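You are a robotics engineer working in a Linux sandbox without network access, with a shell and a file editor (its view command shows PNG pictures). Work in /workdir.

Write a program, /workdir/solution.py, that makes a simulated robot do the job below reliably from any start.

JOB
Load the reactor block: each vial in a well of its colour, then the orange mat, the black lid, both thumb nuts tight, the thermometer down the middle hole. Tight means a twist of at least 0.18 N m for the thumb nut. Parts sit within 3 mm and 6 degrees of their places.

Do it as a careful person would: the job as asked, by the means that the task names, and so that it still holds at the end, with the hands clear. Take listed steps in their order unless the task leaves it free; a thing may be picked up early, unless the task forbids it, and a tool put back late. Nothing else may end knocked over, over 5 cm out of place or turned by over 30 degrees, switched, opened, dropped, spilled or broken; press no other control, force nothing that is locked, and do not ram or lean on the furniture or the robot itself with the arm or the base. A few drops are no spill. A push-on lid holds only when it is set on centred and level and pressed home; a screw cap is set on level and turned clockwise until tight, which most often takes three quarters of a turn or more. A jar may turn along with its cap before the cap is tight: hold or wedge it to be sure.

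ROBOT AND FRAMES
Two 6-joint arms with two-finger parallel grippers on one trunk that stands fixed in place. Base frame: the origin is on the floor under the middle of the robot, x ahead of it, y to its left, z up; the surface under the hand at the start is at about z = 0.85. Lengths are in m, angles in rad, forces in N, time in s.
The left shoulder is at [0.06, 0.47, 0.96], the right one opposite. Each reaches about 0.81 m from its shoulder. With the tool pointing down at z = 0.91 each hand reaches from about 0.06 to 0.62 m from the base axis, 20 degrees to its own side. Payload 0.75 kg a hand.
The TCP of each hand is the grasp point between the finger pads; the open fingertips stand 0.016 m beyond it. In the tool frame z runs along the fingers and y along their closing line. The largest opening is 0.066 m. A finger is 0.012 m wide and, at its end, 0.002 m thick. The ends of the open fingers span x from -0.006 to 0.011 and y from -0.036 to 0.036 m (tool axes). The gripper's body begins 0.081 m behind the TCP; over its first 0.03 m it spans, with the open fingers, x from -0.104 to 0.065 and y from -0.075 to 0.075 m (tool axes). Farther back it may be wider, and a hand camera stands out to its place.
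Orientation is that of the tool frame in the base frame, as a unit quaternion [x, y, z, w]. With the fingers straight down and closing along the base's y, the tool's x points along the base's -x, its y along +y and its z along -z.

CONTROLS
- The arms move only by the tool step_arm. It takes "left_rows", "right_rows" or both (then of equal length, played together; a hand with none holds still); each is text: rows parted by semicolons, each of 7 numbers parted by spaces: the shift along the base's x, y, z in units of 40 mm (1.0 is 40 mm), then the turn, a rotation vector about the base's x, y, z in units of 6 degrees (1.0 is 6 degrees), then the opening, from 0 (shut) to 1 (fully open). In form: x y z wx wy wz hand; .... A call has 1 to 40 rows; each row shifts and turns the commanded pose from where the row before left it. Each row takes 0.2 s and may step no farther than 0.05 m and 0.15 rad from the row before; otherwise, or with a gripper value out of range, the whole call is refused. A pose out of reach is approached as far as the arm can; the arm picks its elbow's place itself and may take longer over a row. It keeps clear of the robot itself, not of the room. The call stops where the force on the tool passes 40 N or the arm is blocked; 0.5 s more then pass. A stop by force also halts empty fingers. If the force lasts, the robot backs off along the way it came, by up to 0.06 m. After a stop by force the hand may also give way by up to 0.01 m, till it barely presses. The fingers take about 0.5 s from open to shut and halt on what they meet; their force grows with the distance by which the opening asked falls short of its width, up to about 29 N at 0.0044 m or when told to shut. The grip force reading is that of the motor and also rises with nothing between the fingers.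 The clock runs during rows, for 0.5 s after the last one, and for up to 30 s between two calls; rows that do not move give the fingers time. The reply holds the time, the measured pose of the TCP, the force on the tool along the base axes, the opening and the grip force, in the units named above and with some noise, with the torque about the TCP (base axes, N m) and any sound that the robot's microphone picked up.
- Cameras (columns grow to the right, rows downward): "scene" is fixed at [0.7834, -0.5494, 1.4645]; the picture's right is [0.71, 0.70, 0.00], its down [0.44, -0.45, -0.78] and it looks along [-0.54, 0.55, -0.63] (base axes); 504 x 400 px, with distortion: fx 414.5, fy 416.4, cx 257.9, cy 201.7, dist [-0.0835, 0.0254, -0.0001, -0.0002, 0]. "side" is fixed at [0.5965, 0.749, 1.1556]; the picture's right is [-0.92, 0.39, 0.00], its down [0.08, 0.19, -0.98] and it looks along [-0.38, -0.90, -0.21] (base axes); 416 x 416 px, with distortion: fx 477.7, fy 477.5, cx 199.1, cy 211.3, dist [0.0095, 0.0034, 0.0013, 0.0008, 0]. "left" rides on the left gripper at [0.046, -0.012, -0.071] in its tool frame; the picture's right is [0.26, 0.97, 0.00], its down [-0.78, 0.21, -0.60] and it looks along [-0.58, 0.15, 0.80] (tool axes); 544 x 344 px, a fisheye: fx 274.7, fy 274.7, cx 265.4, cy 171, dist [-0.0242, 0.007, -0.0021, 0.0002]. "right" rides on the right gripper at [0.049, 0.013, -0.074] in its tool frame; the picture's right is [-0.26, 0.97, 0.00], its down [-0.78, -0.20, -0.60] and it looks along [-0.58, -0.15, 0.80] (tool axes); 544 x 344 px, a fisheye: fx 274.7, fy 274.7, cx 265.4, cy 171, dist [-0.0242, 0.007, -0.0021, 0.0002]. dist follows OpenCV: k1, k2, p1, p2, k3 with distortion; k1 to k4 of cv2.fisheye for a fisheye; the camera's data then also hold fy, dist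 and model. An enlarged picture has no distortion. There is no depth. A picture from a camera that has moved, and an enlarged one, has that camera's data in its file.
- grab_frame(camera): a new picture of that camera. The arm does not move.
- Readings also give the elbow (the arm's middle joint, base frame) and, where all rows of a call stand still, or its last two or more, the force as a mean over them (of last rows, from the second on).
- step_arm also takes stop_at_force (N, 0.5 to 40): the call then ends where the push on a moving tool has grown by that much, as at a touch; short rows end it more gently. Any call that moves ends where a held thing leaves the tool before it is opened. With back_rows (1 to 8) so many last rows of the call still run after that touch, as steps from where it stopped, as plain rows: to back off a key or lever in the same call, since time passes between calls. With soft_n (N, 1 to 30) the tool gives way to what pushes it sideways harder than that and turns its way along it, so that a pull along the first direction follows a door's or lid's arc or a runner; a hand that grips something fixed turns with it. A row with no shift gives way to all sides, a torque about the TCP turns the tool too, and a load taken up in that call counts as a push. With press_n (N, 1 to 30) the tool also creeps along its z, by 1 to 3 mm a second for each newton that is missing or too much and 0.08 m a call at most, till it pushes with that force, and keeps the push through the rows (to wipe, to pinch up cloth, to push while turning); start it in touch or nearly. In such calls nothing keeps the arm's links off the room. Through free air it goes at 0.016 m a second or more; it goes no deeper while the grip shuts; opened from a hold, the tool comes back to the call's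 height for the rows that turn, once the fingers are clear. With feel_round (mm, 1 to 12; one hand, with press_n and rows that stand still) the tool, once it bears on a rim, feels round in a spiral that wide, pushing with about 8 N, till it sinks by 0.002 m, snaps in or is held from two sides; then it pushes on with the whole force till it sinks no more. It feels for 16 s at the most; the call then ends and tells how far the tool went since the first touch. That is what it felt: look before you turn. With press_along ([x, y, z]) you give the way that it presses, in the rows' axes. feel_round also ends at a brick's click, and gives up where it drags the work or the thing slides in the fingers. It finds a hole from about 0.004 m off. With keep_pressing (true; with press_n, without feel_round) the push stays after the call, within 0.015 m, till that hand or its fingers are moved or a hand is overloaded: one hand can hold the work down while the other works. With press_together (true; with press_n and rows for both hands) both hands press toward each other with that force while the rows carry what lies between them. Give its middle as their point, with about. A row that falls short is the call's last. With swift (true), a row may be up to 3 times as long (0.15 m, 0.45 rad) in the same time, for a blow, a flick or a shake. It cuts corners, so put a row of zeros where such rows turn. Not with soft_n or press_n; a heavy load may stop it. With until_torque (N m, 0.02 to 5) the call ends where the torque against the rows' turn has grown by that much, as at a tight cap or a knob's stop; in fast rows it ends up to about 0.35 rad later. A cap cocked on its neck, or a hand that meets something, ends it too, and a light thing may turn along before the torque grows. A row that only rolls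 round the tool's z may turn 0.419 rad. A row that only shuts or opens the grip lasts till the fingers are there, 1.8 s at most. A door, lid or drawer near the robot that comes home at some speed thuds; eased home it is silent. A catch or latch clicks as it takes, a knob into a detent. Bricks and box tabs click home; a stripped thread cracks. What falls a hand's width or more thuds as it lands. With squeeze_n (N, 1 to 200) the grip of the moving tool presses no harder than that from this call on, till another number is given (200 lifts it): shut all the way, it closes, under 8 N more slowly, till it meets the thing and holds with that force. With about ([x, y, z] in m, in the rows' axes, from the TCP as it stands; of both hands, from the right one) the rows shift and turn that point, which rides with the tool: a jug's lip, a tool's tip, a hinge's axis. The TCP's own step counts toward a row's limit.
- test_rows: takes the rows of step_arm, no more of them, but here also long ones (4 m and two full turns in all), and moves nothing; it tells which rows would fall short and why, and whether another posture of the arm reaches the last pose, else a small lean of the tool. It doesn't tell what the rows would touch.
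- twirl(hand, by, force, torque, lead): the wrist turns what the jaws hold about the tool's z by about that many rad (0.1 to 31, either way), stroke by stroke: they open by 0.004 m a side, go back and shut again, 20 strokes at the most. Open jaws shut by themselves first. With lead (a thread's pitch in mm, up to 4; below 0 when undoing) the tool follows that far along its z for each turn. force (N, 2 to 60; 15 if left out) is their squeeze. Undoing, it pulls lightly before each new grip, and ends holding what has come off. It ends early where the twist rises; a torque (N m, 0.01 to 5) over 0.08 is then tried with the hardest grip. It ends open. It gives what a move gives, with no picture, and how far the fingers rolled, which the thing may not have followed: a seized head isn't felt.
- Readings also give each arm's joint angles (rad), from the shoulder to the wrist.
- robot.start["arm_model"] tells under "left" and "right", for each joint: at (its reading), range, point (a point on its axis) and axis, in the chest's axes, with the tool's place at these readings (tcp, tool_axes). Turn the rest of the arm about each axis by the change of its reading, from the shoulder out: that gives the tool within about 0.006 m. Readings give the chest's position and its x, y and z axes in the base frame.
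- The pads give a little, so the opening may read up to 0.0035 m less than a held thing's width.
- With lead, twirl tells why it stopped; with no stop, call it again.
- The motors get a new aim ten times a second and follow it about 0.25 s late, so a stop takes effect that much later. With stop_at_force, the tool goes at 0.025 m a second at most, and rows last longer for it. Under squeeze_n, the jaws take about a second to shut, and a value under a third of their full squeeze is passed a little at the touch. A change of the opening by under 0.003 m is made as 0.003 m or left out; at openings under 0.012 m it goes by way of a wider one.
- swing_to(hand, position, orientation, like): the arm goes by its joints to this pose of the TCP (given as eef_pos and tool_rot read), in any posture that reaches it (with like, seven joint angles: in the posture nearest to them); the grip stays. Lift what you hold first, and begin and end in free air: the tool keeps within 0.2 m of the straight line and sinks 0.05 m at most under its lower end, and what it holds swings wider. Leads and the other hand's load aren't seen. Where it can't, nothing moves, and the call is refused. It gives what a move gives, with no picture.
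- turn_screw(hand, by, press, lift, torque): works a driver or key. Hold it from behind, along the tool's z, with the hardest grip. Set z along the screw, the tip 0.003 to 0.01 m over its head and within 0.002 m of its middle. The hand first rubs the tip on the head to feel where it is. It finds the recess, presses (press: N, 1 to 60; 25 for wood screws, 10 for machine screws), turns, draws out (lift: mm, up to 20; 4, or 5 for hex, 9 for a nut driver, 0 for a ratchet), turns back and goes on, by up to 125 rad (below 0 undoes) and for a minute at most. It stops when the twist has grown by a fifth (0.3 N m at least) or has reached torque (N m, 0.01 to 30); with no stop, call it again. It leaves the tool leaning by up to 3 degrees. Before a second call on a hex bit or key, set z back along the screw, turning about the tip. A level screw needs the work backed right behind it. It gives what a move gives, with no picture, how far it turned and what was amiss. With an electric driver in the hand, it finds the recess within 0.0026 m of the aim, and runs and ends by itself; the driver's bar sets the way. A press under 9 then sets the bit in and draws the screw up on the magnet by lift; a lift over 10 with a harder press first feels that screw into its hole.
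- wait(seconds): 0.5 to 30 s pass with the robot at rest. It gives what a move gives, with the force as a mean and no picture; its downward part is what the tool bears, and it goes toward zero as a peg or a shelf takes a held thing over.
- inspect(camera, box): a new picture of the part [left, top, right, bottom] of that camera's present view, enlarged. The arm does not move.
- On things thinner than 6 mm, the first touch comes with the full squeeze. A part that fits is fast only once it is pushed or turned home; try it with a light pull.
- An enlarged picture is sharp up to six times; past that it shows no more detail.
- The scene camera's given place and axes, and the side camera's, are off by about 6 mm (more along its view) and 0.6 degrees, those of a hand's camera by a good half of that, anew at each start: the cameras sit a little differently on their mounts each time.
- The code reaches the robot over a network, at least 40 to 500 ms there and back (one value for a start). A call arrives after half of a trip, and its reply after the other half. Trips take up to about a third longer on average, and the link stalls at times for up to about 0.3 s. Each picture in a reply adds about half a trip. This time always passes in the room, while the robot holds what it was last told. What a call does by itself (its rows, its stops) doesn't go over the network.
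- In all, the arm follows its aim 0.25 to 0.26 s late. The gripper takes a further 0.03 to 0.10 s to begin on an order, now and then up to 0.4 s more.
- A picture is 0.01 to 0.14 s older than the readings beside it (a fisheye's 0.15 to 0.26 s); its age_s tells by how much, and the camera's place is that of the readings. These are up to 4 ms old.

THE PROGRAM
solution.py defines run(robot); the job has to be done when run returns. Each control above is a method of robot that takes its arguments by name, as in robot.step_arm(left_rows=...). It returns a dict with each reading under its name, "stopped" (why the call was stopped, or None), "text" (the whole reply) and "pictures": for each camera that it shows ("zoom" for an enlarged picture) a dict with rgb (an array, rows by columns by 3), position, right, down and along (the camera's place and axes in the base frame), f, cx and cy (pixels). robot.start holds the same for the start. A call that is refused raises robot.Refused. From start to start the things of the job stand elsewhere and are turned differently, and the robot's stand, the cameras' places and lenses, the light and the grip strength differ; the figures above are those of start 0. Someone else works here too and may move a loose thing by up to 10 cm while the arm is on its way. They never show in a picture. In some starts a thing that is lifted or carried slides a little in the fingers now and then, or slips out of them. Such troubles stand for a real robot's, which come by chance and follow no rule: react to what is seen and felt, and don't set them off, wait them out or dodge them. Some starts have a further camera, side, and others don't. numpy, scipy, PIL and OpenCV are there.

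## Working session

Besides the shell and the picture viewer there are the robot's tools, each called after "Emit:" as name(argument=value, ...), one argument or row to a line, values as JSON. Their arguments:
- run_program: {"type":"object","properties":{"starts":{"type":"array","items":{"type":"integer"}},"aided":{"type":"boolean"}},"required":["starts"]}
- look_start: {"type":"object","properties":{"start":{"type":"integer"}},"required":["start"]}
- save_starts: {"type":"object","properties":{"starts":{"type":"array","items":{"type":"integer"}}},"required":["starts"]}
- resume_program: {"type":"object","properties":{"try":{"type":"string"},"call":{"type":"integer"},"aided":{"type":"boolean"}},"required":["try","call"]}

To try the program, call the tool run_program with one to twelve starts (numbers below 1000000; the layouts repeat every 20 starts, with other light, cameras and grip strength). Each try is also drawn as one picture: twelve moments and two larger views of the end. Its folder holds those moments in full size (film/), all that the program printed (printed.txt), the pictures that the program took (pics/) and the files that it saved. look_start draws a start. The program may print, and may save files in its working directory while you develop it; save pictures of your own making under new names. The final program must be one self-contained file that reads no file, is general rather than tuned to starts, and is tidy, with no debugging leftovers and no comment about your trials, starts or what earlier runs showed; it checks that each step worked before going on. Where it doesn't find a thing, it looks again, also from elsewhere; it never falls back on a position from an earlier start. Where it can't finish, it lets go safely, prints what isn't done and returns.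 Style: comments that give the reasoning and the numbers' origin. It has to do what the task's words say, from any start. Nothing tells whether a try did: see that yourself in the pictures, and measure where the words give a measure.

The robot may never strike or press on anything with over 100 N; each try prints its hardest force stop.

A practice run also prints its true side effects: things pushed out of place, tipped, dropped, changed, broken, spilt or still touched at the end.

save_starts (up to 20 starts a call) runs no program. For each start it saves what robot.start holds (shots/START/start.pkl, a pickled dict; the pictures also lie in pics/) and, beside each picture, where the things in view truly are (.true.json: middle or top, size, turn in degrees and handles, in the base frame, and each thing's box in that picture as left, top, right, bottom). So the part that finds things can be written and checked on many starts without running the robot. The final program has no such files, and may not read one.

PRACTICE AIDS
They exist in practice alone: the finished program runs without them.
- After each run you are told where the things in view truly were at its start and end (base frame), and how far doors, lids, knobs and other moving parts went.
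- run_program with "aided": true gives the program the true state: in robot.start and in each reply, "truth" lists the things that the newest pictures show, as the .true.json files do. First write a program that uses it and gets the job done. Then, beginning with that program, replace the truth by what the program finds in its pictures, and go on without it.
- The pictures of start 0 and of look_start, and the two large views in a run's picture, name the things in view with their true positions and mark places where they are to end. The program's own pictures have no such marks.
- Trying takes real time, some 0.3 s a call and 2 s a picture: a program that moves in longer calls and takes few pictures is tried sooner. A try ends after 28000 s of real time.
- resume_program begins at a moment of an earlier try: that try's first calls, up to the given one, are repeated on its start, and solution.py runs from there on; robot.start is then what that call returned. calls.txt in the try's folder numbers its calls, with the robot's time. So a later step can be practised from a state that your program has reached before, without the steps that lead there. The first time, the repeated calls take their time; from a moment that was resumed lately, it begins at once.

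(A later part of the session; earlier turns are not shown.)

```bash
cd /workdir; ls; wc -l src/* dev/*.py
```

```text
dev
pics
runs
shots
solution.py
src
start0
v
   386 src/p1_arm.py
   246 src/p2_vision.py
   158 src/p3_calibrate.py
   202 src/p4_things.py
   106 src/p6_plan.py
   115 src/p7_handle.py
   166 src/p8_job.py
    17 dev/a1.py
    18 dev/a2.py
    20 dev/a3.py
    46 dev/a4.py
    15 dev/a5.py
    11 dev/a6.py
    12 dev/a7.py
    21 dev/a8.py
    16 dev/a9.py
    10 dev/b1.py
    44 dev/b2.py
    14 dev/b3.py
    13 dev/b4.py
    17 dev/b5.py
    21 dev/b6.py
    37 dev/b7.py
    11 dev/b8.py
    32 dev/base.py
     5 dev/c1.py
    14 dev/c2.py
     8 dev/c3.py
    41 dev/c4.py
    28 dev/c5.py
    12 dev/c6.py
    31 dev/c7.py
     6 dev/c8.py
     7 dev/c9.py
    15 dev/d1.py
    14 dev/d2.py
    13 dev/d3.py
    16 dev/d4.py
    10 dev/d5.py
    13 dev/d6.py
    26 dev/e1.py
    55 dev/e2.py
    52 dev/e3.py
    22 dev/e4.py
    16 dev/e5.py
    39 dev/e6.py
    22 dev/e7.py
    26 dev/e8.py
    20 dev/e9.py
    30 dev/f1.py
    13 dev/f2.py
    14 dev/f3.py
     7 dev/f4.py
    18 dev/f5.py
    14 dev/f6.py
     5 dev/f7.py
    20 dev/fake.py
     6 dev/g1.py
     7 dev/g2.py
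    17 dev/g3.py
     6 dev/h0.py
    79 dev/lib.py
    13 dev/mkres.py
    15 dev/mont.py
    11 dev/montage.py
    21 dev/plot.py
    53 dev/tail.py
     6 dev/truth.py
    66 dev/vis0.py
  2686 total
```

```bash
cd /workdir; cat src/p1_arm.py
```

```text
"""Loads the reactor block: vials, mat, lid, thumb nuts, thermometer."""
import copy
import itertools

import cv2
import numpy as np
from scipy import ndimage
from scipy.optimize import least_squares

MM = 0.001
DEG = np.pi / 180
X, Y, Z = np.eye(3)


class Trouble(Exception):
    """A step did not work out; the message says what was seen or felt."""


# ---------------------------------------------------------------- poses (4 x 4 matrices)

def pose(at=(0, 0, 0), turn=(0, 0, 0)):
    T = np.eye(4)
    T[:3, :3] = cv2.Rodrigues(np.array(turn, float))[0]
    T[:3, 3] = at
    return T


def turns(axis, angles):
    """A pose for each angle, turned that far about the unit axis."""
    K, angles = np.zeros((4, 4)), np.asarray(angles, float)[..., None, None]
    K[:3, :3] = np.cross(np.eye(3), axis)
    return np.eye(4) + np.sin(angles) * K + (1 - np.cos(angles)) * (K @ K)


def inverse(T):
    return np.linalg.inv(T)


def carry(T, points):
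    return np.asarray(points) @ T[:3, :3].T + T[:3, 3]


def shifted(T, by):
    return pose(by) @ T


def unit(v):
    return v / np.maximum(np.linalg.norm(v, axis=-1, keepdims=True), 1e-12)


def norm(v):
    return np.linalg.norm(v, axis=-1)


def turn_between(A, B):
    """The rotation vector, in base axes, that takes pose A's axes to B's."""
    return cv2.Rodrigues(B[:3, :3] @ A[:3, :3].T)[0].ravel()


def between(A, B, share):
    T = pose(turn=share * turn_between(A, B)) @ A
    T[:3, 3] = A[:3, 3] + share * (B[:3, 3] - A[:3, 3])
    return T


def tool_pose(at, heading, lean=0.0, roll=0.0):
    """Fingers down, the camera looking toward `heading`; `lean` swings the tips that way."""
    return pose(at, heading * Z) @ pose(turn=roll * X) @ pose(turn=(np.pi - lean) * Y)


def from_quaternion(at, q):
    sine = norm(np.array(q[:3]))
    return pose(at, 2 * np.arctan2(sine, q[3]) * unit(np.array(q[:3])))


# ---------------------------------------------------------------- the arm

# Links as robot.start["arm_model"] gives them: upper arm with a 60 mm crank, forearm, hand.
AXES = (Z, Y, Y, Z, Y, Z)
LINKS = ((0, 0, 0), (0.0595, 0, 0.3), (0, 0, 0.2), (0, 0, 0.1), (0, 0, 0.105), (0, 0, 0.0947))
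HAND_LENGTH = 0.1997
# Its joint ranges less a margin; the elbow also keeps 20 degrees off the stretched pose.
JOINT_LOW = np.array([-2.9, -1.7, 0.5, -2.6, 0.25, -2.95])
JOINT_HIGH = np.array([2.9, 1.17, 2.9, 2.6, 2.13, 2.95])
# Rough link masses (kg) and their places: they only shape the sag, whose size is calibrated.
MASSES = ((0, (0, 0, 0)), (0.8, (0.03, 0, 0.15)), (0.35, (0, 0, 0.1)), (0.4, (0, 0, 0.05)),
          (0.15, (0, 0, 0.1)), (0.6, (-0.02, 0, 0.005)))
# Expected size of the arm's errors: 6 joint zeros (rad), sag of joints 2 to 5 (rad per N m),
# the stand's shift and tilt, the camera's shift and turn on its mount.
ERROR_SIZE = np.r_[[2 * DEG] * 6, 0.2 * DEG, 0.3 * DEG, 0.5 * DEG, 0.5 * DEG,
                   [2 * MM] * 3, [0.4 * DEG] * 2, [6 * MM] * 3, [0.4 * DEG] * 3]
FULL_OPENING = 66 * MM
TIP = 16 * MM  # the fingertips, beyond the TCP
PAD = np.array([3 * MM, 0, TIP - 2 * MM])  # the fingers slope inward, so they pinch here, with their tips
BENCH = 0.85
SAFE_HEIGHT = 0.96  # 2 cm over the tallest part, the thermometer in its tube


def finger_points(opening):
    """Points over each finger, in tool axes. They were measured in side views: the rows give
    a height over the tip, x of the back and front, y of the inner and outer face."""
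    cuts = MM * np.array([[0, -1.7, 8.3, 0, 1.6], [45, -18, 17, 4.5, 22.4], [62, -27, 28, 6.2, 28], [72, -25, 25, 7.2, 28]])
    up = np.arange(0, 73, 4) * MM
    back, front, inner, outer = (np.interp(up, cuts[:, 0], column) for column in cuts[:, 1:].T)
    finger = np.concatenate([np.c_[x, opening / 2 + y, TIP - up] for x in np.linspace(back, front, 4) for y in (inner, outer)])
    return np.array([finger, finger * [1, -1, 1]])


def hand_points(opening):
    """The fingers and the underside of the gripper's body: the rail with the camera, and the nose."""
    rail, nose = np.mgrid[-31:66:8, -78:79:13, -72:-71], np.mgrid[-104:-31:12, -52:53:13, -81:-80]
    return np.vstack([*finger_points(opening), MM * rail.reshape(3, -1).T, MM * nose.reshape(3, -1).T])


class Arm:
    """One arm. Poses are true ones: the readings corrected by the calibrated errors."""

    def __init__(self, robot, side):
        start = robot.start
        self.robot, self.side = robot, side
        self.shoulder = np.add(start["arm_model"][side]["point"][1], start["chest position"])
        self.errors = np.zeros(len(ERROR_SIZE))
        self.reply = start
        self.mount = inverse(self.read_pose()) @ camera_pose(start["pictures"][side])
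        self.first_picture = Picture(self, start["pictures"][side])
        self.q = self.solve(self.read_pose())
        self.aim = self.solve(tool_pose(start[side + "_eef_pos"], 0))
        self.opening = FULL_OPENING
        self.load, self.held = None, None  # what it holds, and that thing's pose in the tool's axes

    def read(self, name):
        return np.array(self.reply[f"{self.side}_{name}"])

    def read_pose(self):
        return from_quaternion(self.read("eef_pos"), self.read("tool_rot"))

    def chain(self, q):
        """The frame of each joint, then the tool's."""
        frames, T = [], pose(self.shoulder)
        for axis, angle, link in zip(AXES, q, LINKS):
            T = T @ pose(turn=axis * angle)
            frames.append(T)
            T = T @ pose(link)
        return frames + [T]

    def solve(self, T):
        """Joint angles, elbow up, for poses of the ideal arm; NaN where it is too far."""
        d = T[..., :3, 3] - HAND_LENGTH * T[..., :3, 2] - self.shoulder
        upper, fore, span = np.hypot(0.0595, 0.3), 0.3, norm(d)
        span = np.where((span < upper + fore) & (span > 0.05), span, np.nan)
        line = np.arctan2(norm(d[..., :2]), d[..., 2])
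        q1 = np.arctan2(d[..., 1], d[..., 0])
        q2 = line - np.arccos((upper**2 + span**2 - fore**2) / (2 * upper * span)) - np.arctan2(0.0595, 0.3)
        pitch = line + np.arccos((fore**2 + span**2 - upper**2) / (2 * fore * span))
        W = turns(Y, -pitch) @ turns(Z, -q1) @ T
        return np.stack([q1, q2, pitch - q2, np.arctan2(W[..., 1, 2], W[..., 0, 2]),
                         np.arccos(np.clip(W[..., 2, 2], -1, 1)), np.arctan2(W[..., 2, 1], -W[..., 2, 0])], -1)

    def torques(self, q):
        """What the links' weight puts on each joint, N m."""
        frames = np.array(self.chain(q)[:6])
        mass = np.array([m for m, _ in MASSES])
        moment = mass[:, None] * [carry(F, c) for F, (_, c) in zip(frames, MASSES)]
        lever = np.cumsum(moment[::-1], 0)[::-1] - np.cumsum(mass[::-1])[::-1, None] * frames[:, :3, 3]
        axes = np.einsum("kij,kj->ki", frames[:, :3, :3], AXES)
        return 9.81 * (lever[:, 0] * axes[:, 1] - lever[:, 1] * axes[:, 0])

    def sag(self, q, errors):
        """True minus read joint angles: wrong zeros, and flex under load."""
        return errors[:6] + np.r_[0, errors[6:10], 0] * self.torques(q)

    def dead_band(self, q):
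        """Half the change of command that friction swallows when a joint reverses (rad, measured)."""
        return 0.003 + 0.0015 * abs(self.torques(q))

    def stand(self, errors):
        return pose(self.shoulder + errors[10:13], [*errors[13:15], 0]) @ pose(-self.shoulder)

    def tool_at(self, q, errors=None):
        errors = self.errors if errors is None else errors
        return self.stand(errors) @ self.chain(q + self.sag(q, errors))[-1]

    def camera_in_tool(self, errors=None):
        errors = self.errors if errors is None else errors
        return shifted(self.mount, errors[15:18]) @ pose(turn=errors[18:21])

    @property
    def tool(self):
        return self.tool_at(self.q)

    def joints_for(self, T):
        """The joint readings at which the tool truly has pose T."""
        true = self.solve(inverse(self.stand(self.errors)) @ T)
        if np.isnan(true).any():
            return true
        return true - self.sag(true - self.errors[:6], self.errors)

    def room(self, T):
        """How far (rad) the joints stay within their ranges at these poses; below 0 if they don't."""
        q = self.solve(inverse(self.stand(self.errors)) @ T) - self.errors[:6]
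        margins = np.minimum(q - JOINT_LOW, JOINT_HIGH - q) * [1, 1, 0.6, 1, 1, 1]  # a straight elbow wobbles
        return np.nan_to_num(margins.min(-1), nan=-1)

    def bearing(self, point):
        return np.arctan2(point[1] - self.shoulder[1], point[0] - self.shoulder[0])

    # ---- moving

    def send(self, aims, **options):
        """Commands a list of joint angles, one to a row, and reads where the arm has got to."""
        poses = [self.chain(q)[-1] for q in [self.aim, *aims]]
        rows, longest = [], 2.94 if options.get("swift") else 0.98  # a row may take 0.05 m and 0.15 rad, or thrice that
        for A, B in zip(poses, poses[1:]):
            step, turn = B[:3, 3] - A[:3, 3], turn_between(A, B)
            parts = int(max(norm(step) / 0.05, norm(turn) / 0.15) / longest) + 1
            row = [*step / parts / 0.04, *turn / parts / (6 * DEG), self.opening / FULL_OPENING]
            rows += [" ".join(f"{v:.5f}" for v in row)] * parts
        for first in range(0, len(rows), 40):
            self.reply = self.robot.step_arm(**{self.side + "_rows": ";".join(rows[first:first + 40])}, **options)
            if self.reply["stopped"]:
                self.take_up()
                if "stop_at_force" in options or "until_torque" in options:
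                    return
                raise Trouble(f"the {self.side} arm stopped: {self.reply['stopped']}")
        self.aim, self.q = aims[-1], self.solve(self.read_pose())

    def take_up(self):
        """After a move that the robot ended by itself, the command is taken to lie where it stands."""
        q = self.solve(self.read_pose())
        self.aim, self.q = self.aim + q - self.q, q

    def follow(self, path, **options):
        """Moves through joint angles. Each joint's command leads by its dead band, and ends
        in the middle of that band, where the joint does not creep."""
        bias, band = self.aim - self.q, self.dead_band(path[-1])
        aims, lead, last = [], np.zeros(6), self.q
        for q in path:
            moves = abs(q - last) > 0.6e-3
            lead = np.where(moves, np.sign(q - last) * band, lead)
            last = np.where(moves, q, last)
            aims.append(last + bias + lead)
        self.send(aims + [aims[-1]] * 2 + [last + bias], **options)

    def rest(self):
        """Waits till the joints stand still; near full stretch they go on for seconds."""
        for _ in range(8):
            before = self.q
            self.send([self.aim])
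            if abs(self.q - before).max() < 1.5e-3:
                break

    def straight(self, T, step):
        """The joint angles along the tool's straight way to T, `step` apart."""
        A = self.tool
        rows = int(max(norm(T[:3, 3] - A[:3, 3]) / step, norm(turn_between(A, T)) / 0.12)) + 1
        path = [self.joints_for(between(A, T, k / rows)) for k in range(1, rows + 1)]
        if np.isnan(path).any():
            raise Trouble("a place is out of reach")
        return path

    def line(self, T, step=25 * MM):
        self.follow(self.straight(T, step))

    def lowest(self, T):
        """The height of the lowest point of the fingers and their load at pose T."""
        points = finger_points(self.opening).reshape(-1, 3)
        if self.load:
            points = np.vstack([points, carry(self.held, self.load.hull)])
        return carry(T, points)[:, 2].min()

    def over(self, T):
        """T raised to a safe height, with the tips swung outward if the arm is too short for that."""
        at = T[:3, 3]
        for lean in np.arange(0, 50, 4) * DEG:
            high = pose(at, lean * np.cross(unit((at - self.shoulder) * [1, 1, 0]), Z)) @ shifted(T, -at)
            high = shifted(high, max(SAFE_HEIGHT - self.lowest(high), 0) * Z)
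            if self.room(high) > 0:
                return high
        raise Trouble("a place is out of reach")

    def swing(self, T):
        """Goes to T over everything on the bench: up, across by the joints (which never leaves
        their ranges), and down."""
        if self.lowest(self.tool) < SAFE_HEIGHT - 5 * MM:
            self.line(self.over(self.tool))
        high = self.over(T)
        goal = self.joints_for(high)
        rows = int(max(abs(goal - self.q) / [0.07, 0.07, 0.09, 0.12, 0.12, 0.13])) + 1
        path = np.linspace(self.q, goal, rows + 1)[1:]
        for q in path[:-1]:  # where that way sags, the shoulder lifts
            tool = self.tool_at(q)
            q[1] -= max(SAFE_HEIGHT - self.lowest(tool), 0) / norm((tool[:3, 3] - self.shoulder)[:2])
        self.follow(path)
        if high[2, 3] > T[2, 3] + MM:
            self.line(T)

    def sunk(self, points, height):
        """The joint angles at which the shoulder alone has brought points of the tool to a height."""
        q = self.q.copy()
        for _ in range(2):
            here = carry(self.tool_at(q), points).mean(0)
            q[1] += (here[2] - height) / norm((here - self.shoulder)[:2])
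        return q

    def level(self, points):
        return carry(self.tool, points)[:, 2].mean()

    def sink(self, points, height, path=None):
        """Brings points of the tool down to a height: along a path, or else by the shoulder alone,
        which keeps the aim best (to 0.3 mm). The joints are soft, about 1 N a millimetre, so what is
        in the way just leaves the tool short, even after a further nudge. Gives by how much."""
        def by_shoulder(to):
            q = self.sunk(points, to)
            return np.linspace(self.q, q, int(abs(q[1] - self.q[1]) / 0.008) + 2)[1:]

        bias = self.aim - self.q
        self.follow(by_shoulder(height) if path is None else path)
        while (before := self.level(points)) > height + 1.5 * MM:
            self.follow(by_shoulder(max(height, before - 4 * MM)))
            note("  nudge", round((before - height) * 1e3, 1), round((self.level(points) - height) * 1e3, 1))  # DEV
            if self.level(points) > before - MM:
                break
        short = self.level(points) - height
        if short > 2.5 * MM:  # stop pressing
            self.send([self.q + bias])
        return short

    def slide_down(self, T, points):
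        """Goes straight down to T, a centimetre at a time. False if something holds the tool up."""
        way = self.level(points) - carry(T, points)[:, 2].mean()
        for height in np.linspace(way, 0, int(abs(way) / (10 * MM)) + 2)[1:]:
            stage = shifted(T, height * Z)
            short = self.sink(points, carry(stage, points)[:, 2].mean(), self.straight(stage, 4 * MM))
            note("  slide", round(height * 1e3), round(short * 1e3, 1), change(stage, self.tool))  # DEV
            if short > 3 * MM:
                return False
        return True

    def take_aim(self, T, points, hover, within):
        """Goes to `hover` over pose T, to where the shoulder alone will bring points of the tool
        to their places in that pose. Each order lands about 0.6 mm off, and the big joints stick
        too much for small steps. So the wrist swings out and back, always from the same side,
        till it is on aim."""
        goal = carry(T, points)
        height, wrist = goal[:, 2].mean(), np.eye(6)[3:]
        over = self.joints_for(T)
        over[1] -= hover / norm((goal.mean(0) - self.shoulder)[:2])
        self.line(self.tool_at(over), 12 * MM)
        for attempt in range(12):
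            q = self.sunk(points, height)
            here = carry(self.tool_at(q), points)
            miss = (goal - here)[:, :2]
            note("  aim", attempt, (miss * 1e3).round(1).tolist(), round((carry(self.tool, points)[:, 2].mean() - height) * 1e3, 1), "q3", self.q[2].round(2))  # DEV
            if norm(miss).max() < within * (1 + attempt / 8):
                return
            if norm(miss).max() > 3.5 * MM or abs(self.q - over)[3:].max() > 0.04:
                self.line(self.tool_at(over))
                continue
            slope = np.array([(carry(self.tool_at(q + 1e-3 * joint), points) - here)[:, :2].ravel() for joint in wrist]).T / 1e-3
            step = np.linalg.solve(slope.T @ slope + 1e-4 * np.eye(3), slope.T @ miss.ravel())
            back = self.q + (0.7 if attempt else 1) * step @ wrist  # part of a later miss is chance
            self.follow([back + 0.008 * wrist.sum(0)] * 2 + [back])

    def grip(self, opening, rows=2, **options):
        self.opening = opening
        self.send([self.aim] * rows, **options)

    def look(self, points=None):
        """A picture from the hand's camera: all its view, or enlarged to these points."""
        self.rest()
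        if points is None:
            return Picture(self, self.robot.grab_frame(camera=self.side)["pictures"][self.side])
        size = np.array(self.first_picture.open.shape[::-1])
        uv = self.first_picture.project(points, self.tool @ self.camera_in_tool()).clip(0, size)
        half = np.clip(np.ptp(uv, axis=0).max() / 2 + 15, 45, size.min() / 2)
        middle = np.clip((uv.min(0) + uv.max(0)) / 2, half, size - half)
        box = [int(v) for v in (*middle - half, *middle + half)]
        return Picture(self, self.robot.inspect(camera=self.side, box=box)["pictures"]["zoom"])


def camera_pose(shot):
    T = np.eye(4)
    T[:3] = np.c_[shot["right"], shot["down"], shot["along"], shot["position"]]
    U, _, V = np.linalg.svd(T[:3, :3])
    T[:3, :3] = U @ V
    return T
```

```bash
cd /workdir; cat src/p2_vision.py src/p3_calibrate.py
```

```text
# ---------------------------------------------------------------- pictures

# The patch of bench within the arms' reach, and the grid of its top views.
AREA_LOW, AREA_HIGH = np.array([0.17, -0.45]), np.array([0.70, 0.47])
GRID = np.stack(np.meshgrid(*[np.arange(a, b, MM) for a, b in zip(AREA_LOW, AREA_HIGH)], indexing="ij"), -1)
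HUES = {"red": 0, "yellow": 45, "green": 132, "blue": 220, "purple": 272, "orange": 17}


def tint(colour):
    """A function of RGB values: how strongly they have this colour, about 0.5 for full paint."""
    def strength(rgb):
        r, g, b = np.moveaxis(rgb, -1, 0)
        chroma = (r - (g + b) / 2 + 0.866j * (g - b)) * np.exp(-1j * HUES[colour] * DEG)
        return np.maximum(chroma.real - 2 * abs(chroma.imag), 0) / (np.maximum(np.maximum(r, g), b) + 25)
    return strength


def lightness(rgb):
    return 0.5 * np.log(rgb.sum(-1) + 40)


def vividness(rgb):
    return np.ptp(rgb, axis=-1) / (rgb.max(-1) + 25)


def darkness(rgb):
    return -lightness(rgb)


def contrast(inside, outside, feature):
    """How much a feature falls going outward, or without one how much the colour changes at all.
    1 is the least that counts as an edge, about three times the pictures' grain."""
    if feature:
        return (feature(inside) - feature(outside)) / 0.03
    return norm(inside - outside) / ((inside + outside).sum(-1) / 2 + 60) / 0.012


class Picture:
    """A hand camera's picture, whole (fisheye) or enlarged (pinhole)."""

    def __init__(self, arm, shot):
        self.arm = arm
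        self.rgb = cv2.GaussianBlur(shot["rgb"].astype(np.float32), (0, 0), 0.6)
        self.f, self.middle = shot["f"], np.array([shot["cx"], shot["cy"]])
        self.lens = shot["dist"] if shot.get("model") == "fisheye" else None
        # The picture's axes are given finer than the tool's, but its place wanders by a millimetre or two.
        T = camera_pose(shot) @ inverse(arm.mount)
        self.q = arm.solve(shifted(T, arm.read("eef_pos") - T[:3, 3]))
        self.opening = float(arm.read("gripper_width"))
        self.locate()

    def locate(self):
        """Works out from the arm's calibration where the camera was and what the fingers hide."""
        self.tool = self.arm.tool_at(self.q)
        self.camera = self.tool @ self.arm.camera_in_tool()
        self.eye = self.camera[:3, 3]
        self.open = np.ones(self.rgb.shape[:2], np.float32)
        self.open = self.without(*(carry(self.tool, finger) for finger in finger_points(self.opening))).open
        if self.lens is not None:  # the lens leaves the corners black
            rows, columns = np.indices(self.open.shape)
            self.open *= np.hypot(columns - self.middle[0], rows - self.middle[1]) < 1.0 * self.f

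    def without(self, *bodies):
        """This picture, less what these convex bodies (given as points) hide."""
        other = copy.copy(self)
        other.open = self.open.copy()
        for points in bodies:
            outline = cv2.convexHull(np.int32(self.project(points).clip(-9999, 9999)))
            cv2.fillConvexPoly(other.open, outline, 0)
            cv2.polylines(other.open, [outline], True, 0, int(self.f / 150) + 1)
        return other

    def project(self, points, camera=None):
        P = carry(inverse(self.camera if camera is None else camera), points)
        x, y, z = P[..., 0], P[..., 1], P[..., 2]
        if self.lens is None:
            scale = 1 / np.maximum(z, 1e-3)
        else:
            r = np.sqrt(x * x + y * y) + 1e-9
            angle = np.arctan2(r, z)
            scale = angle * np.polyval([*self.lens[3::-1], 1], angle * angle) / r
        return P[..., :2] * (self.f * scale)[..., None] + self.middle

    def sample(self, uv, layer=None):
        """The picture's colours (or another layer's values) at these places; 0 outside it."""
        flat = uv.reshape(-1, uv.shape[-2], 2).astype(np.float32)
        values = cv2.remap(self.rgb if layer is None else layer, flat, None, cv2.INTER_LINEAR)
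        return values.reshape(uv.shape[:-1] + values.shape[2:])

    def shows(self, points):
        return self.sample(self.project(points), self.open) > 0.99

    def from_above(self, height):
        """The level plane at this height on GRID, and where it is in view."""
        uv = self.project(np.dstack([GRID, np.full(GRID.shape[:2], height)]))
        return self.sample(uv), self.sample(uv, self.open) > 0.99

    def across(self, T, curve):
        """For a curve at pose T: its places in the picture, the outward normals there, and the size of a pixel."""
        points, along, outward = carry(T, curve[:, :3]), curve[:, 3:6] @ T[:3, :3].T, curve[:, 6:] @ T[:3, :3].T
        uv = self.project(points)
        normal = unit(self.project(points + 1e-4 * along) - uv) @ [[0, 1], [-1, 0]]
        normal *= np.sign(np.sum(normal * (self.project(points + 1e-4 * outward) - uv), 1))[:, None]
        return uv, normal, norm(points - self.eye) / self.f

    def edges(self, T, curve, feature, reach):
        """Seeks the edge across each point of a curve, within `reach` metres. Gives its place,
        its normal, the size of a pixel there, and which points have an edge."""
        uv, normal, pixel = self.across(T, curve)
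        width = max(reach / np.median(pixel), 2.0)
        steps = np.arange(-int(2 * width) - 3, int(2 * width) + 4) / 2
        rgb = self.sample(uv[:, None] + steps[:, None] * normal[:, None])
        rise = contrast(rgb[:, :-4], rgb[:, 4:], feature)
        steps, rows = steps[2:-2], np.arange(len(uv))
        peak = 1 + np.argmax((rise * np.exp(-0.5 * (steps / width) ** 2))[:, 1:-1], 1)
        before, top, after = (rise[rows, peak + k] for k in (-1, 0, 1))
        offset = steps[peak] + np.clip(0.25 * (after - before) / np.maximum(2 * top - before - after, 1e-6), -0.5, 0.5)
        return uv + offset[:, None] * normal, normal, pixel, top > 1

    def seek(self, outline, T, span):
        """The shift across the line of sight, up to `span`, that lays most of an outline on edges."""
        curves = [(curve, feature) for curve, feature in outline(carry(inverse(T), self.eye)) if len(curve)]
        sight = unit(carry(T, curves[0][0][:, :3]).mean(0) - self.eye)
        right = unit(np.cross(self.camera[:3, 1], sight))
        shifts = np.mgrid[-1:1:29j, -1:1:29j].reshape(2, -1).T @ [right, np.cross(sight, right)] * span
        score = 0
        for curve, feature in curves:
            _, normal, pixel = self.across(T, curve)
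            uv = self.project(carry(T, curve[:, :3]) + shifts[:, None])
            aside = normal * np.maximum(span / 14 / pixel, 1)[:, None]
            rise = contrast(self.sample(uv - aside), self.sample(uv + aside), feature)
            score += np.where(self.sample(uv, self.open) > 0.99, np.tanh(rise.clip(0) / 8), 0.3).sum(1)
        return shifts[np.argmax(score * (1 - 0.1 * (norm(shifts) / span) ** 2))]


# ---------------------------------------------------------------- fitting outlines to edges
# An outline is a function of the eye's place in the thing's axes. It gives a list of
# (curve, feature); a curve's rows hold a point, the direction along it and the one outward.

def circle(radius, z=0.0, centre=(0, 0), count=24):
    angle = np.arange(count) * 2 * np.pi / count
    out = np.c_[np.cos(angle), np.sin(angle), 0 * angle]
    return np.c_[radius * out + [*centre, z], np.cross(Z, out), out]


def segment(a, b, outward, count=10):
    share = (np.arange(count)[:, None] + 0.5) / count
    return np.c_[a + share * np.subtract(b, a), np.tile(np.r_[np.subtract(b, a), outward], (count, 1))]


def near_arc(eye, radius, z, outward, count=36):
    """The part of a circle round the z axis that faces the eye; `outward` is up or down."""
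    curve = circle(radius, z, count=count)
    curve = curve[np.sum(curve[:, 6:8] * unit(eye[:2] - curve[:, :2]), 1) > 0.25]
    curve[:, 6:] = outward * Z
    return curve


def flanks(eye, radius, low, high, count=12):
    """The two straight edges that the eye sees of a cylinder round the z axis."""
    half = np.arccos(min(radius / norm(eye[:2]), 1))
    out = [np.array([np.cos(a), np.sin(a), 0]) for a in np.arctan2(eye[1], eye[0]) + np.array([-half, half])]
    return np.vstack([segment(radius * o + low * Z, radius * o + high * Z, o, count) for o in out])


def fit(outline, guess, pictures, spread, reaches=(3 * MM, 1.5 * MM, 0.7 * MM), span=0.0, hidden=True):
    """The pose near `guess` at which the outline lies on the pictures' edges, and the share
    of its visible points that do. `spread` is how far off the guess may be in the thing's own
    axes: three shifts, three turns. With `span`, the outline is first sought as a whole."""
    x, stiffness = np.zeros(6), np.diag(1 / np.square(spread))
    if span:
        x[:3] = pictures[0].seek(outline, guess, span) @ guess[:3, :3]
    for reach in reaches:
        T = guess @ pose(x[:3], x[3:])
        found, in_view = [], 0
        for picture in pictures:
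            for curve, feature in outline(carry(inverse(T), picture.eye)):
                if hidden and len(curve):
                    curve = curve[picture.shows(carry(T, curve[:, :3]))]
                if len(curve):
                    uv, normal, pixel, ok = picture.edges(T, curve, feature, reach)
                    found.append((picture, curve[ok, :3], uv[ok], normal[ok], pixel[ok]))
                    in_view += len(curve)
        if sum(len(f[1]) for f in found) < 8:
            return T, 0.0
        pixel = np.concatenate([f[4] for f in found])
        # An edge is good to a third of a pixel plus 0.1 mm, or 0.3 mm between views. Neighbours
        # err alike, so a picture's points count as twenty independent ones at most.
        noise = (0.1 * MM if len(pictures) == 1 else 0.3 * MM) + pixel / 3
        worth = min(1, 20 * len(pictures) / len(pixel)) / noise**2

        def misses(v):
            T = guess @ pose(v[:3], v[3:])
            return pixel * np.concatenate([np.sum((p.project(carry(T, P)) - uv) * n, 1) for p, P, uv, n, _ in found])

        miss = misses(x)
        slope = np.array([misses(x + 1e-5 * e) - miss for e in np.eye(6)]).T / 1e-5
        step = np.zeros(6)
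        for slack in (1, 0.5, 0.25, 0.15, 0.1):
            weight = worth / (1 + ((miss + slope @ step) / np.maximum(slack * reach, noise)) ** 2)
            step = -np.linalg.solve(slope.T * weight @ slope + stiffness, slope.T * weight @ miss + stiffness @ x)
        x = x + step
    return guess @ pose(x[:3], x[3:]), np.sum(abs(miss + slope @ step) < 2 * noise) / max(in_view, 16)


# ---------------------------------------------------------------- finding round things in top views

def ring_mean(level, inner, outer):
    """At each cell of a top view, the mean over the ring between these radii (mm)."""
    size = int(outer) + 1
    r = np.hypot(*np.mgrid[-size:size + 1, -size:size + 1])
    kernel = np.clip(outer - r + 0.5, 0, 1) * np.clip(r - inner + 0.5 + (inner == 0), 0, 1)
    return cv2.filter2D(level.astype(np.float32), -1, kernel / kernel.sum())


def peaks(score, least, apart=9, most=25):
    """The places (x, y) of the highest local maxima in a top view."""
    cells = np.argwhere((score > least) & (score == cv2.dilate(score, np.ones((2 * apart + 1,) * 2))))
    return GRID[tuple(cells[np.argsort(-score[tuple(cells.T)])[:most]].T)]


def match(pattern, spots, stretch=0.2):
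    """Lays a plane pattern over the spots, letting it stretch a little. Gives the indices of
    the pattern's points that were met, and their spots."""
    a, b = pattern[:, :2] @ [1, 1j], spots @ [1, 1j]
    i, j = np.nonzero(np.triu(abs(a - a[:, None]) > 0.7 * abs(a - a[:, None]).max()))
    k, m = np.nonzero(b != b[:, None])
    ratio = (b[m] - b[k]) / (a[j] - a[i])[:, None]
    pair, other = np.nonzero(abs(abs(ratio) - 1) < stretch)
    if not len(pair):
        return [], []
    laid = b[k[other], None] + ratio[pair, other, None] * (a - a[i[pair], None])
    gaps = abs(laid[:, :, None] - b)
    best = gaps[np.argmin(np.minimum(gaps.min(2), 5 * MM).sum(1))]
    met = np.nonzero(best.min(1) < 5 * MM)[0]
    return met, spots[best.argmin(1)[met]]


def level_pose(pattern, spots, height):
    """The level pose that takes the pattern's points nearest to the spots."""
    a, b = pattern[:, :2] @ [1, 1j], spots @ [1, 1j]
    turn = np.angle(np.vdot(a - a.mean(), b - b.mean()))
    middle = b.mean() - np.exp(1j * turn) * a.mean()
    return pose([middle.real, middle.imag, height], turn * Z)


# ---------------------------------------------------------------- calibrating the arms
# The readings are some degrees off, far too much for these fits. The block's ten rings and the
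# rack's ten holes are exact grids on level faces, so views of them show each arm's errors.


class Grid:
    """Two rows of five round marks on a level face. Its pose is their middle, x along the rows."""

    pose = None

    def __init__(self):
        self.marks = self.pitch * np.array([[i, j, 0] for j in (-0.5, 0.5) for i in range(-2, 3)])

    def outline(self, eye):
        return [(np.vstack([circle(self.radius, 0, mark[:2], 20) for mark in self.marks]), self.feature)]

    def spot(self, picture):
        """The grid's pose, the marks that show and their places, if it is anywhere in the picture."""
        rgb, seen = picture.from_above(self.height)
        level, r = self.feature(rgb), self.radius / MM
        score = ring_mean(level, self.inside / MM, r) - ring_mean(level, r + 1, r + 3)
        if self.inside:
            score = np.minimum(score, ring_mean(level, self.inside / MM, r) - ring_mean(level, 0, self.inside / MM - 1))
        else:  # the block's wells are dark too, but have coloured rims
            score *= ring_mean(vividness(rgb) > 0.25, 0, 25) < 0.1
        met, spots = match(self.marks, peaks(score * (ring_mean(seen, 0, r + 3) > 0.99), self.faintest))
        if len(met) < 7 or np.ptp(self.marks[met, 0]) < np.ptp(self.marks[:, 0]):
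            return None  # without both end columns, it could be a column off
        found = level_pose(self.marks[met], spots, self.height)
        return found, self.marks[met], picture.project(np.c_[spots, np.full(len(spots), self.height)])

    def search(self, pictures):
        """Finds the grid afresh. Gives the sightings that agree: (picture, grid, marks, places)."""
        found = [(picture, *spot) for picture in pictures if (spot := self.spot(picture))]
        if found:
            middles = np.array([T[:3, 3] for _, T, _, _ in found])
            T = found[np.argmin(norm(middles - middles[:, None]).sum(1))][1]
            self.pose = T if T[:3, 0] @ self.lengthwise > 0 else T @ turns(Z, np.pi)
        return [(picture, self, marks * np.sign(T[:3, 0] @ self.pose[:3, 0]), uv)
                for picture, T, marks, uv in found if norm(T[:3, 3] - self.pose[:3, 3]) < 0.08]

    def trace(self, pictures):
        """The same, finer, by the marks' edges near where they are expected."""
        sightings = []
        for picture in pictures:
            marks = self.marks[picture.shows(carry(self.pose, self.marks))]
            if len(marks) >= 5:
                T, support = fit(self.outline, self.pose, [picture], [4 * MM] * 3 + [2 * DEG] * 3)
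                if support > 0.6:
                    sightings.append((picture, self, marks, picture.project(carry(T, marks))))
        return sightings


def fingertip_outline(eye, opening=FULL_OPENING):
    """The last 25 mm of the open fingers as the hand's camera sees them; slopes as measured."""
    curves = []
    for side in (-1, 1):
        def corner(x, y, up):
            return np.array([x * MM, side * (opening / 2 + y * MM), TIP - up * MM])
        curves += [segment(corner(8.67, 2.53, 2), corner(12.97, 13.18, 25), [1, side, 0], 12),
                   segment(corner(7.3, 0, 0), corner(-0.7, 0, 0), [0, -side, 0], 6),
                   segment(corner(-2.38, 0.2, 2), corner(-10.73, 2.5, 25), [0, -side, 0], 12)]
    return [(np.vstack(curves), darkness)]


def find_fingertips(pictures):
    """Where the corners of the open fingertips lie in the arm's camera, whose place on its mount
    may be over a centimetre off. In the mean of several pictures the fingers stand out sharp."""
    mean = copy.copy(pictures[0])
    mean.rgb = np.mean([p.rgb for p in pictures], 0)
    curve = fingertip_outline(None)[0][0]
    shifts = np.mgrid[-12:13, -12:13, -24:25:2].reshape(3, -1).T * MM @ mean.camera[:3, :3].T
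    inside, outside = (mean.sample(mean.project(shifts[:, None] + carry(mean.tool, curve[:, :3] + d * unit(curve[:, 6:]))),
                                   darkness(mean.rgb)) for d in (-MM, MM))
    guess = shifted(mean.tool, shifts[np.argmax((inside - outside).sum(1))])
    T, support = fit(fingertip_outline, guess, [mean], [4 * MM] * 3 + [0.5 * DEG] * 3, (2 * MM, MM, MM), hidden=False)
    if support < 0.7:
        raise Trouble(f"the {mean.arm.side} camera doesn't show its fingertips")
    corners = np.array([[x * MM, side * FULL_OPENING / 2, TIP] for x in (-1.7, 8.3) for side in (-1, 1)])
    return mean, corners, mean.project(carry(T, corners))


def adjust(arms, tips, sightings):
    """Finds the arms' errors and the grids' poses that best explain the fingertips' places and
    the sightings (picture, grid, marks, places). Gives each sighting's miss in pixels."""
    grids = list({id(s[1]): s[1] for s in sightings}.values())
    size = len(ERROR_SIZE)

    def unpack(x):
        errors = {arm: x[k * size:(k + 1) * size] * ERROR_SIZE for k, arm in enumerate(arms)}
        moves = x[len(arms) * size:].reshape(-1, 3)
        return errors, {g: g.pose @ pose([0.02 * m[0], 0.02 * m[1], 0], 0.1 * m[2] * Z) for g, m in zip(grids, moves)}

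    cameras = {}

    def misses(x):
        errors, poses = unpack(x)
        out = []
        for picture, grid, marks, uv in sightings:
            key = (picture, errors[picture.arm].tobytes())
            if key not in cameras:
                cameras[key] = picture.arm.tool_at(picture.q, errors[picture.arm]) @ picture.arm.camera_in_tool(errors[picture.arm])
            out.append((picture.project(carry(poses[grid], marks), cameras[key]) - uv).ravel())
        return out + [4 * (p.project(corners, p.arm.camera_in_tool(errors[p.arm])) - uv).ravel() for p, corners, uv in tips]

    def cost(x):  # good to half a pixel; large misses count less than squared
        miss = np.concatenate(misses(x)) / 0.5
        return np.r_[miss / (1 + miss**2 / 4) ** 0.25, x]

    x = least_squares(cost, np.concatenate([arm.errors / ERROR_SIZE for arm in arms] + [np.zeros(3 * len(grids))]),
                      diff_step=None, ftol=1e-3, max_nfev=25).x
    left_over = [np.sqrt(np.mean(m**2)) for m in misses(x)[:len(sightings)]]
    errors, poses = unpack(x)
    for arm in arms:
        arm.errors = errors[arm]
    for grid in grids:
        grid.pose = poses[grid]
    return np.array(left_over)


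def calibrate(arms, grids, pictures):
    """Calibrates both arms from whole pictures taken with open fingers. True if they all agree."""
    tips = [find_fingertips([p for p in pictures if p.arm is arm]) for arm in arms]
    for method in (Grid.search, Grid.search, Grid.trace, Grid.trace):
        sightings = [found for grid in grids for found in method(grid, pictures)]
        if len({grid for _, grid, _, _ in sightings}) < len(grids):
            return False
        misses = adjust(arms, tips, sightings)
        for picture in pictures:
            picture.locate()
    good = [(p.arm, g) for (p, g, _, _), miss in zip(sightings, misses) if miss < 0.8]
    note("cal", [[good.count((a, g)) for g in grids] for a in arms], np.round(np.sort(misses)[-3:], 2), round(np.median(misses), 2))  # DEV
    return all(sum(a is arm for a, _ in good) >= 6 for arm in arms) and len(good) > 0.85 * len(sightings)


# Views for the survey, as the right arm takes them (the left one mirrors them): at the grid on
# its own side or the other one, a shift from there, heading, lean, roll (degrees) and distance.
# They turn every joint widely, and between them they cover the bench.
SURVEY = [(0, (0, 0), 10, -15, 0, 0.32), (0, (0, 0), -40, 0, -15, 0.23), (0, (0, 0), 0, 10, 20, 0.21),
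          (0, (0, 0), 60, 0, 0, 0.24), (0, (0, 0), 110, -10, -10, 0.26), (0, (0, 0), 40, 30, 0, 0.24),
          (0, (-0.1, 0.14), 20, -20, 0, 0.26), (0, (0.1, 0.14), 10, -5, 0, 0.27),
          (1, (0, 0), 15, 0, 20, 0.3), (1, (0, 0), 75, 5, 0, 0.3)]


def view_pose(arm, point, heading, lean, roll, distance):
    """A tool pose that shows the point just over the fingertips (20 degrees off the tool's axis).
    If that is out of reach, the view comes more and more from the arm's own side."""
    for give in np.linspace(0, 1, 11):
        T = tool_pose((0, 0, 0), heading + give * (arm.bearing(point) - heading),
                      lean + give * (35 * DEG - lean), roll * (1 - give))
        sight = arm.mount[:3, 3] + (distance + 0.15 * give) * np.array([-np.sin(20 * DEG), 0, np.cos(20 * DEG)])
        T[:3, 3] = point - T[:3, :3] @ sight
        T[2, 3] += max(SAFE_HEIGHT + 0.02 - arm.lowest(T), 0)
        if arm.room(T) > 0.03:
            return T
    return None
```

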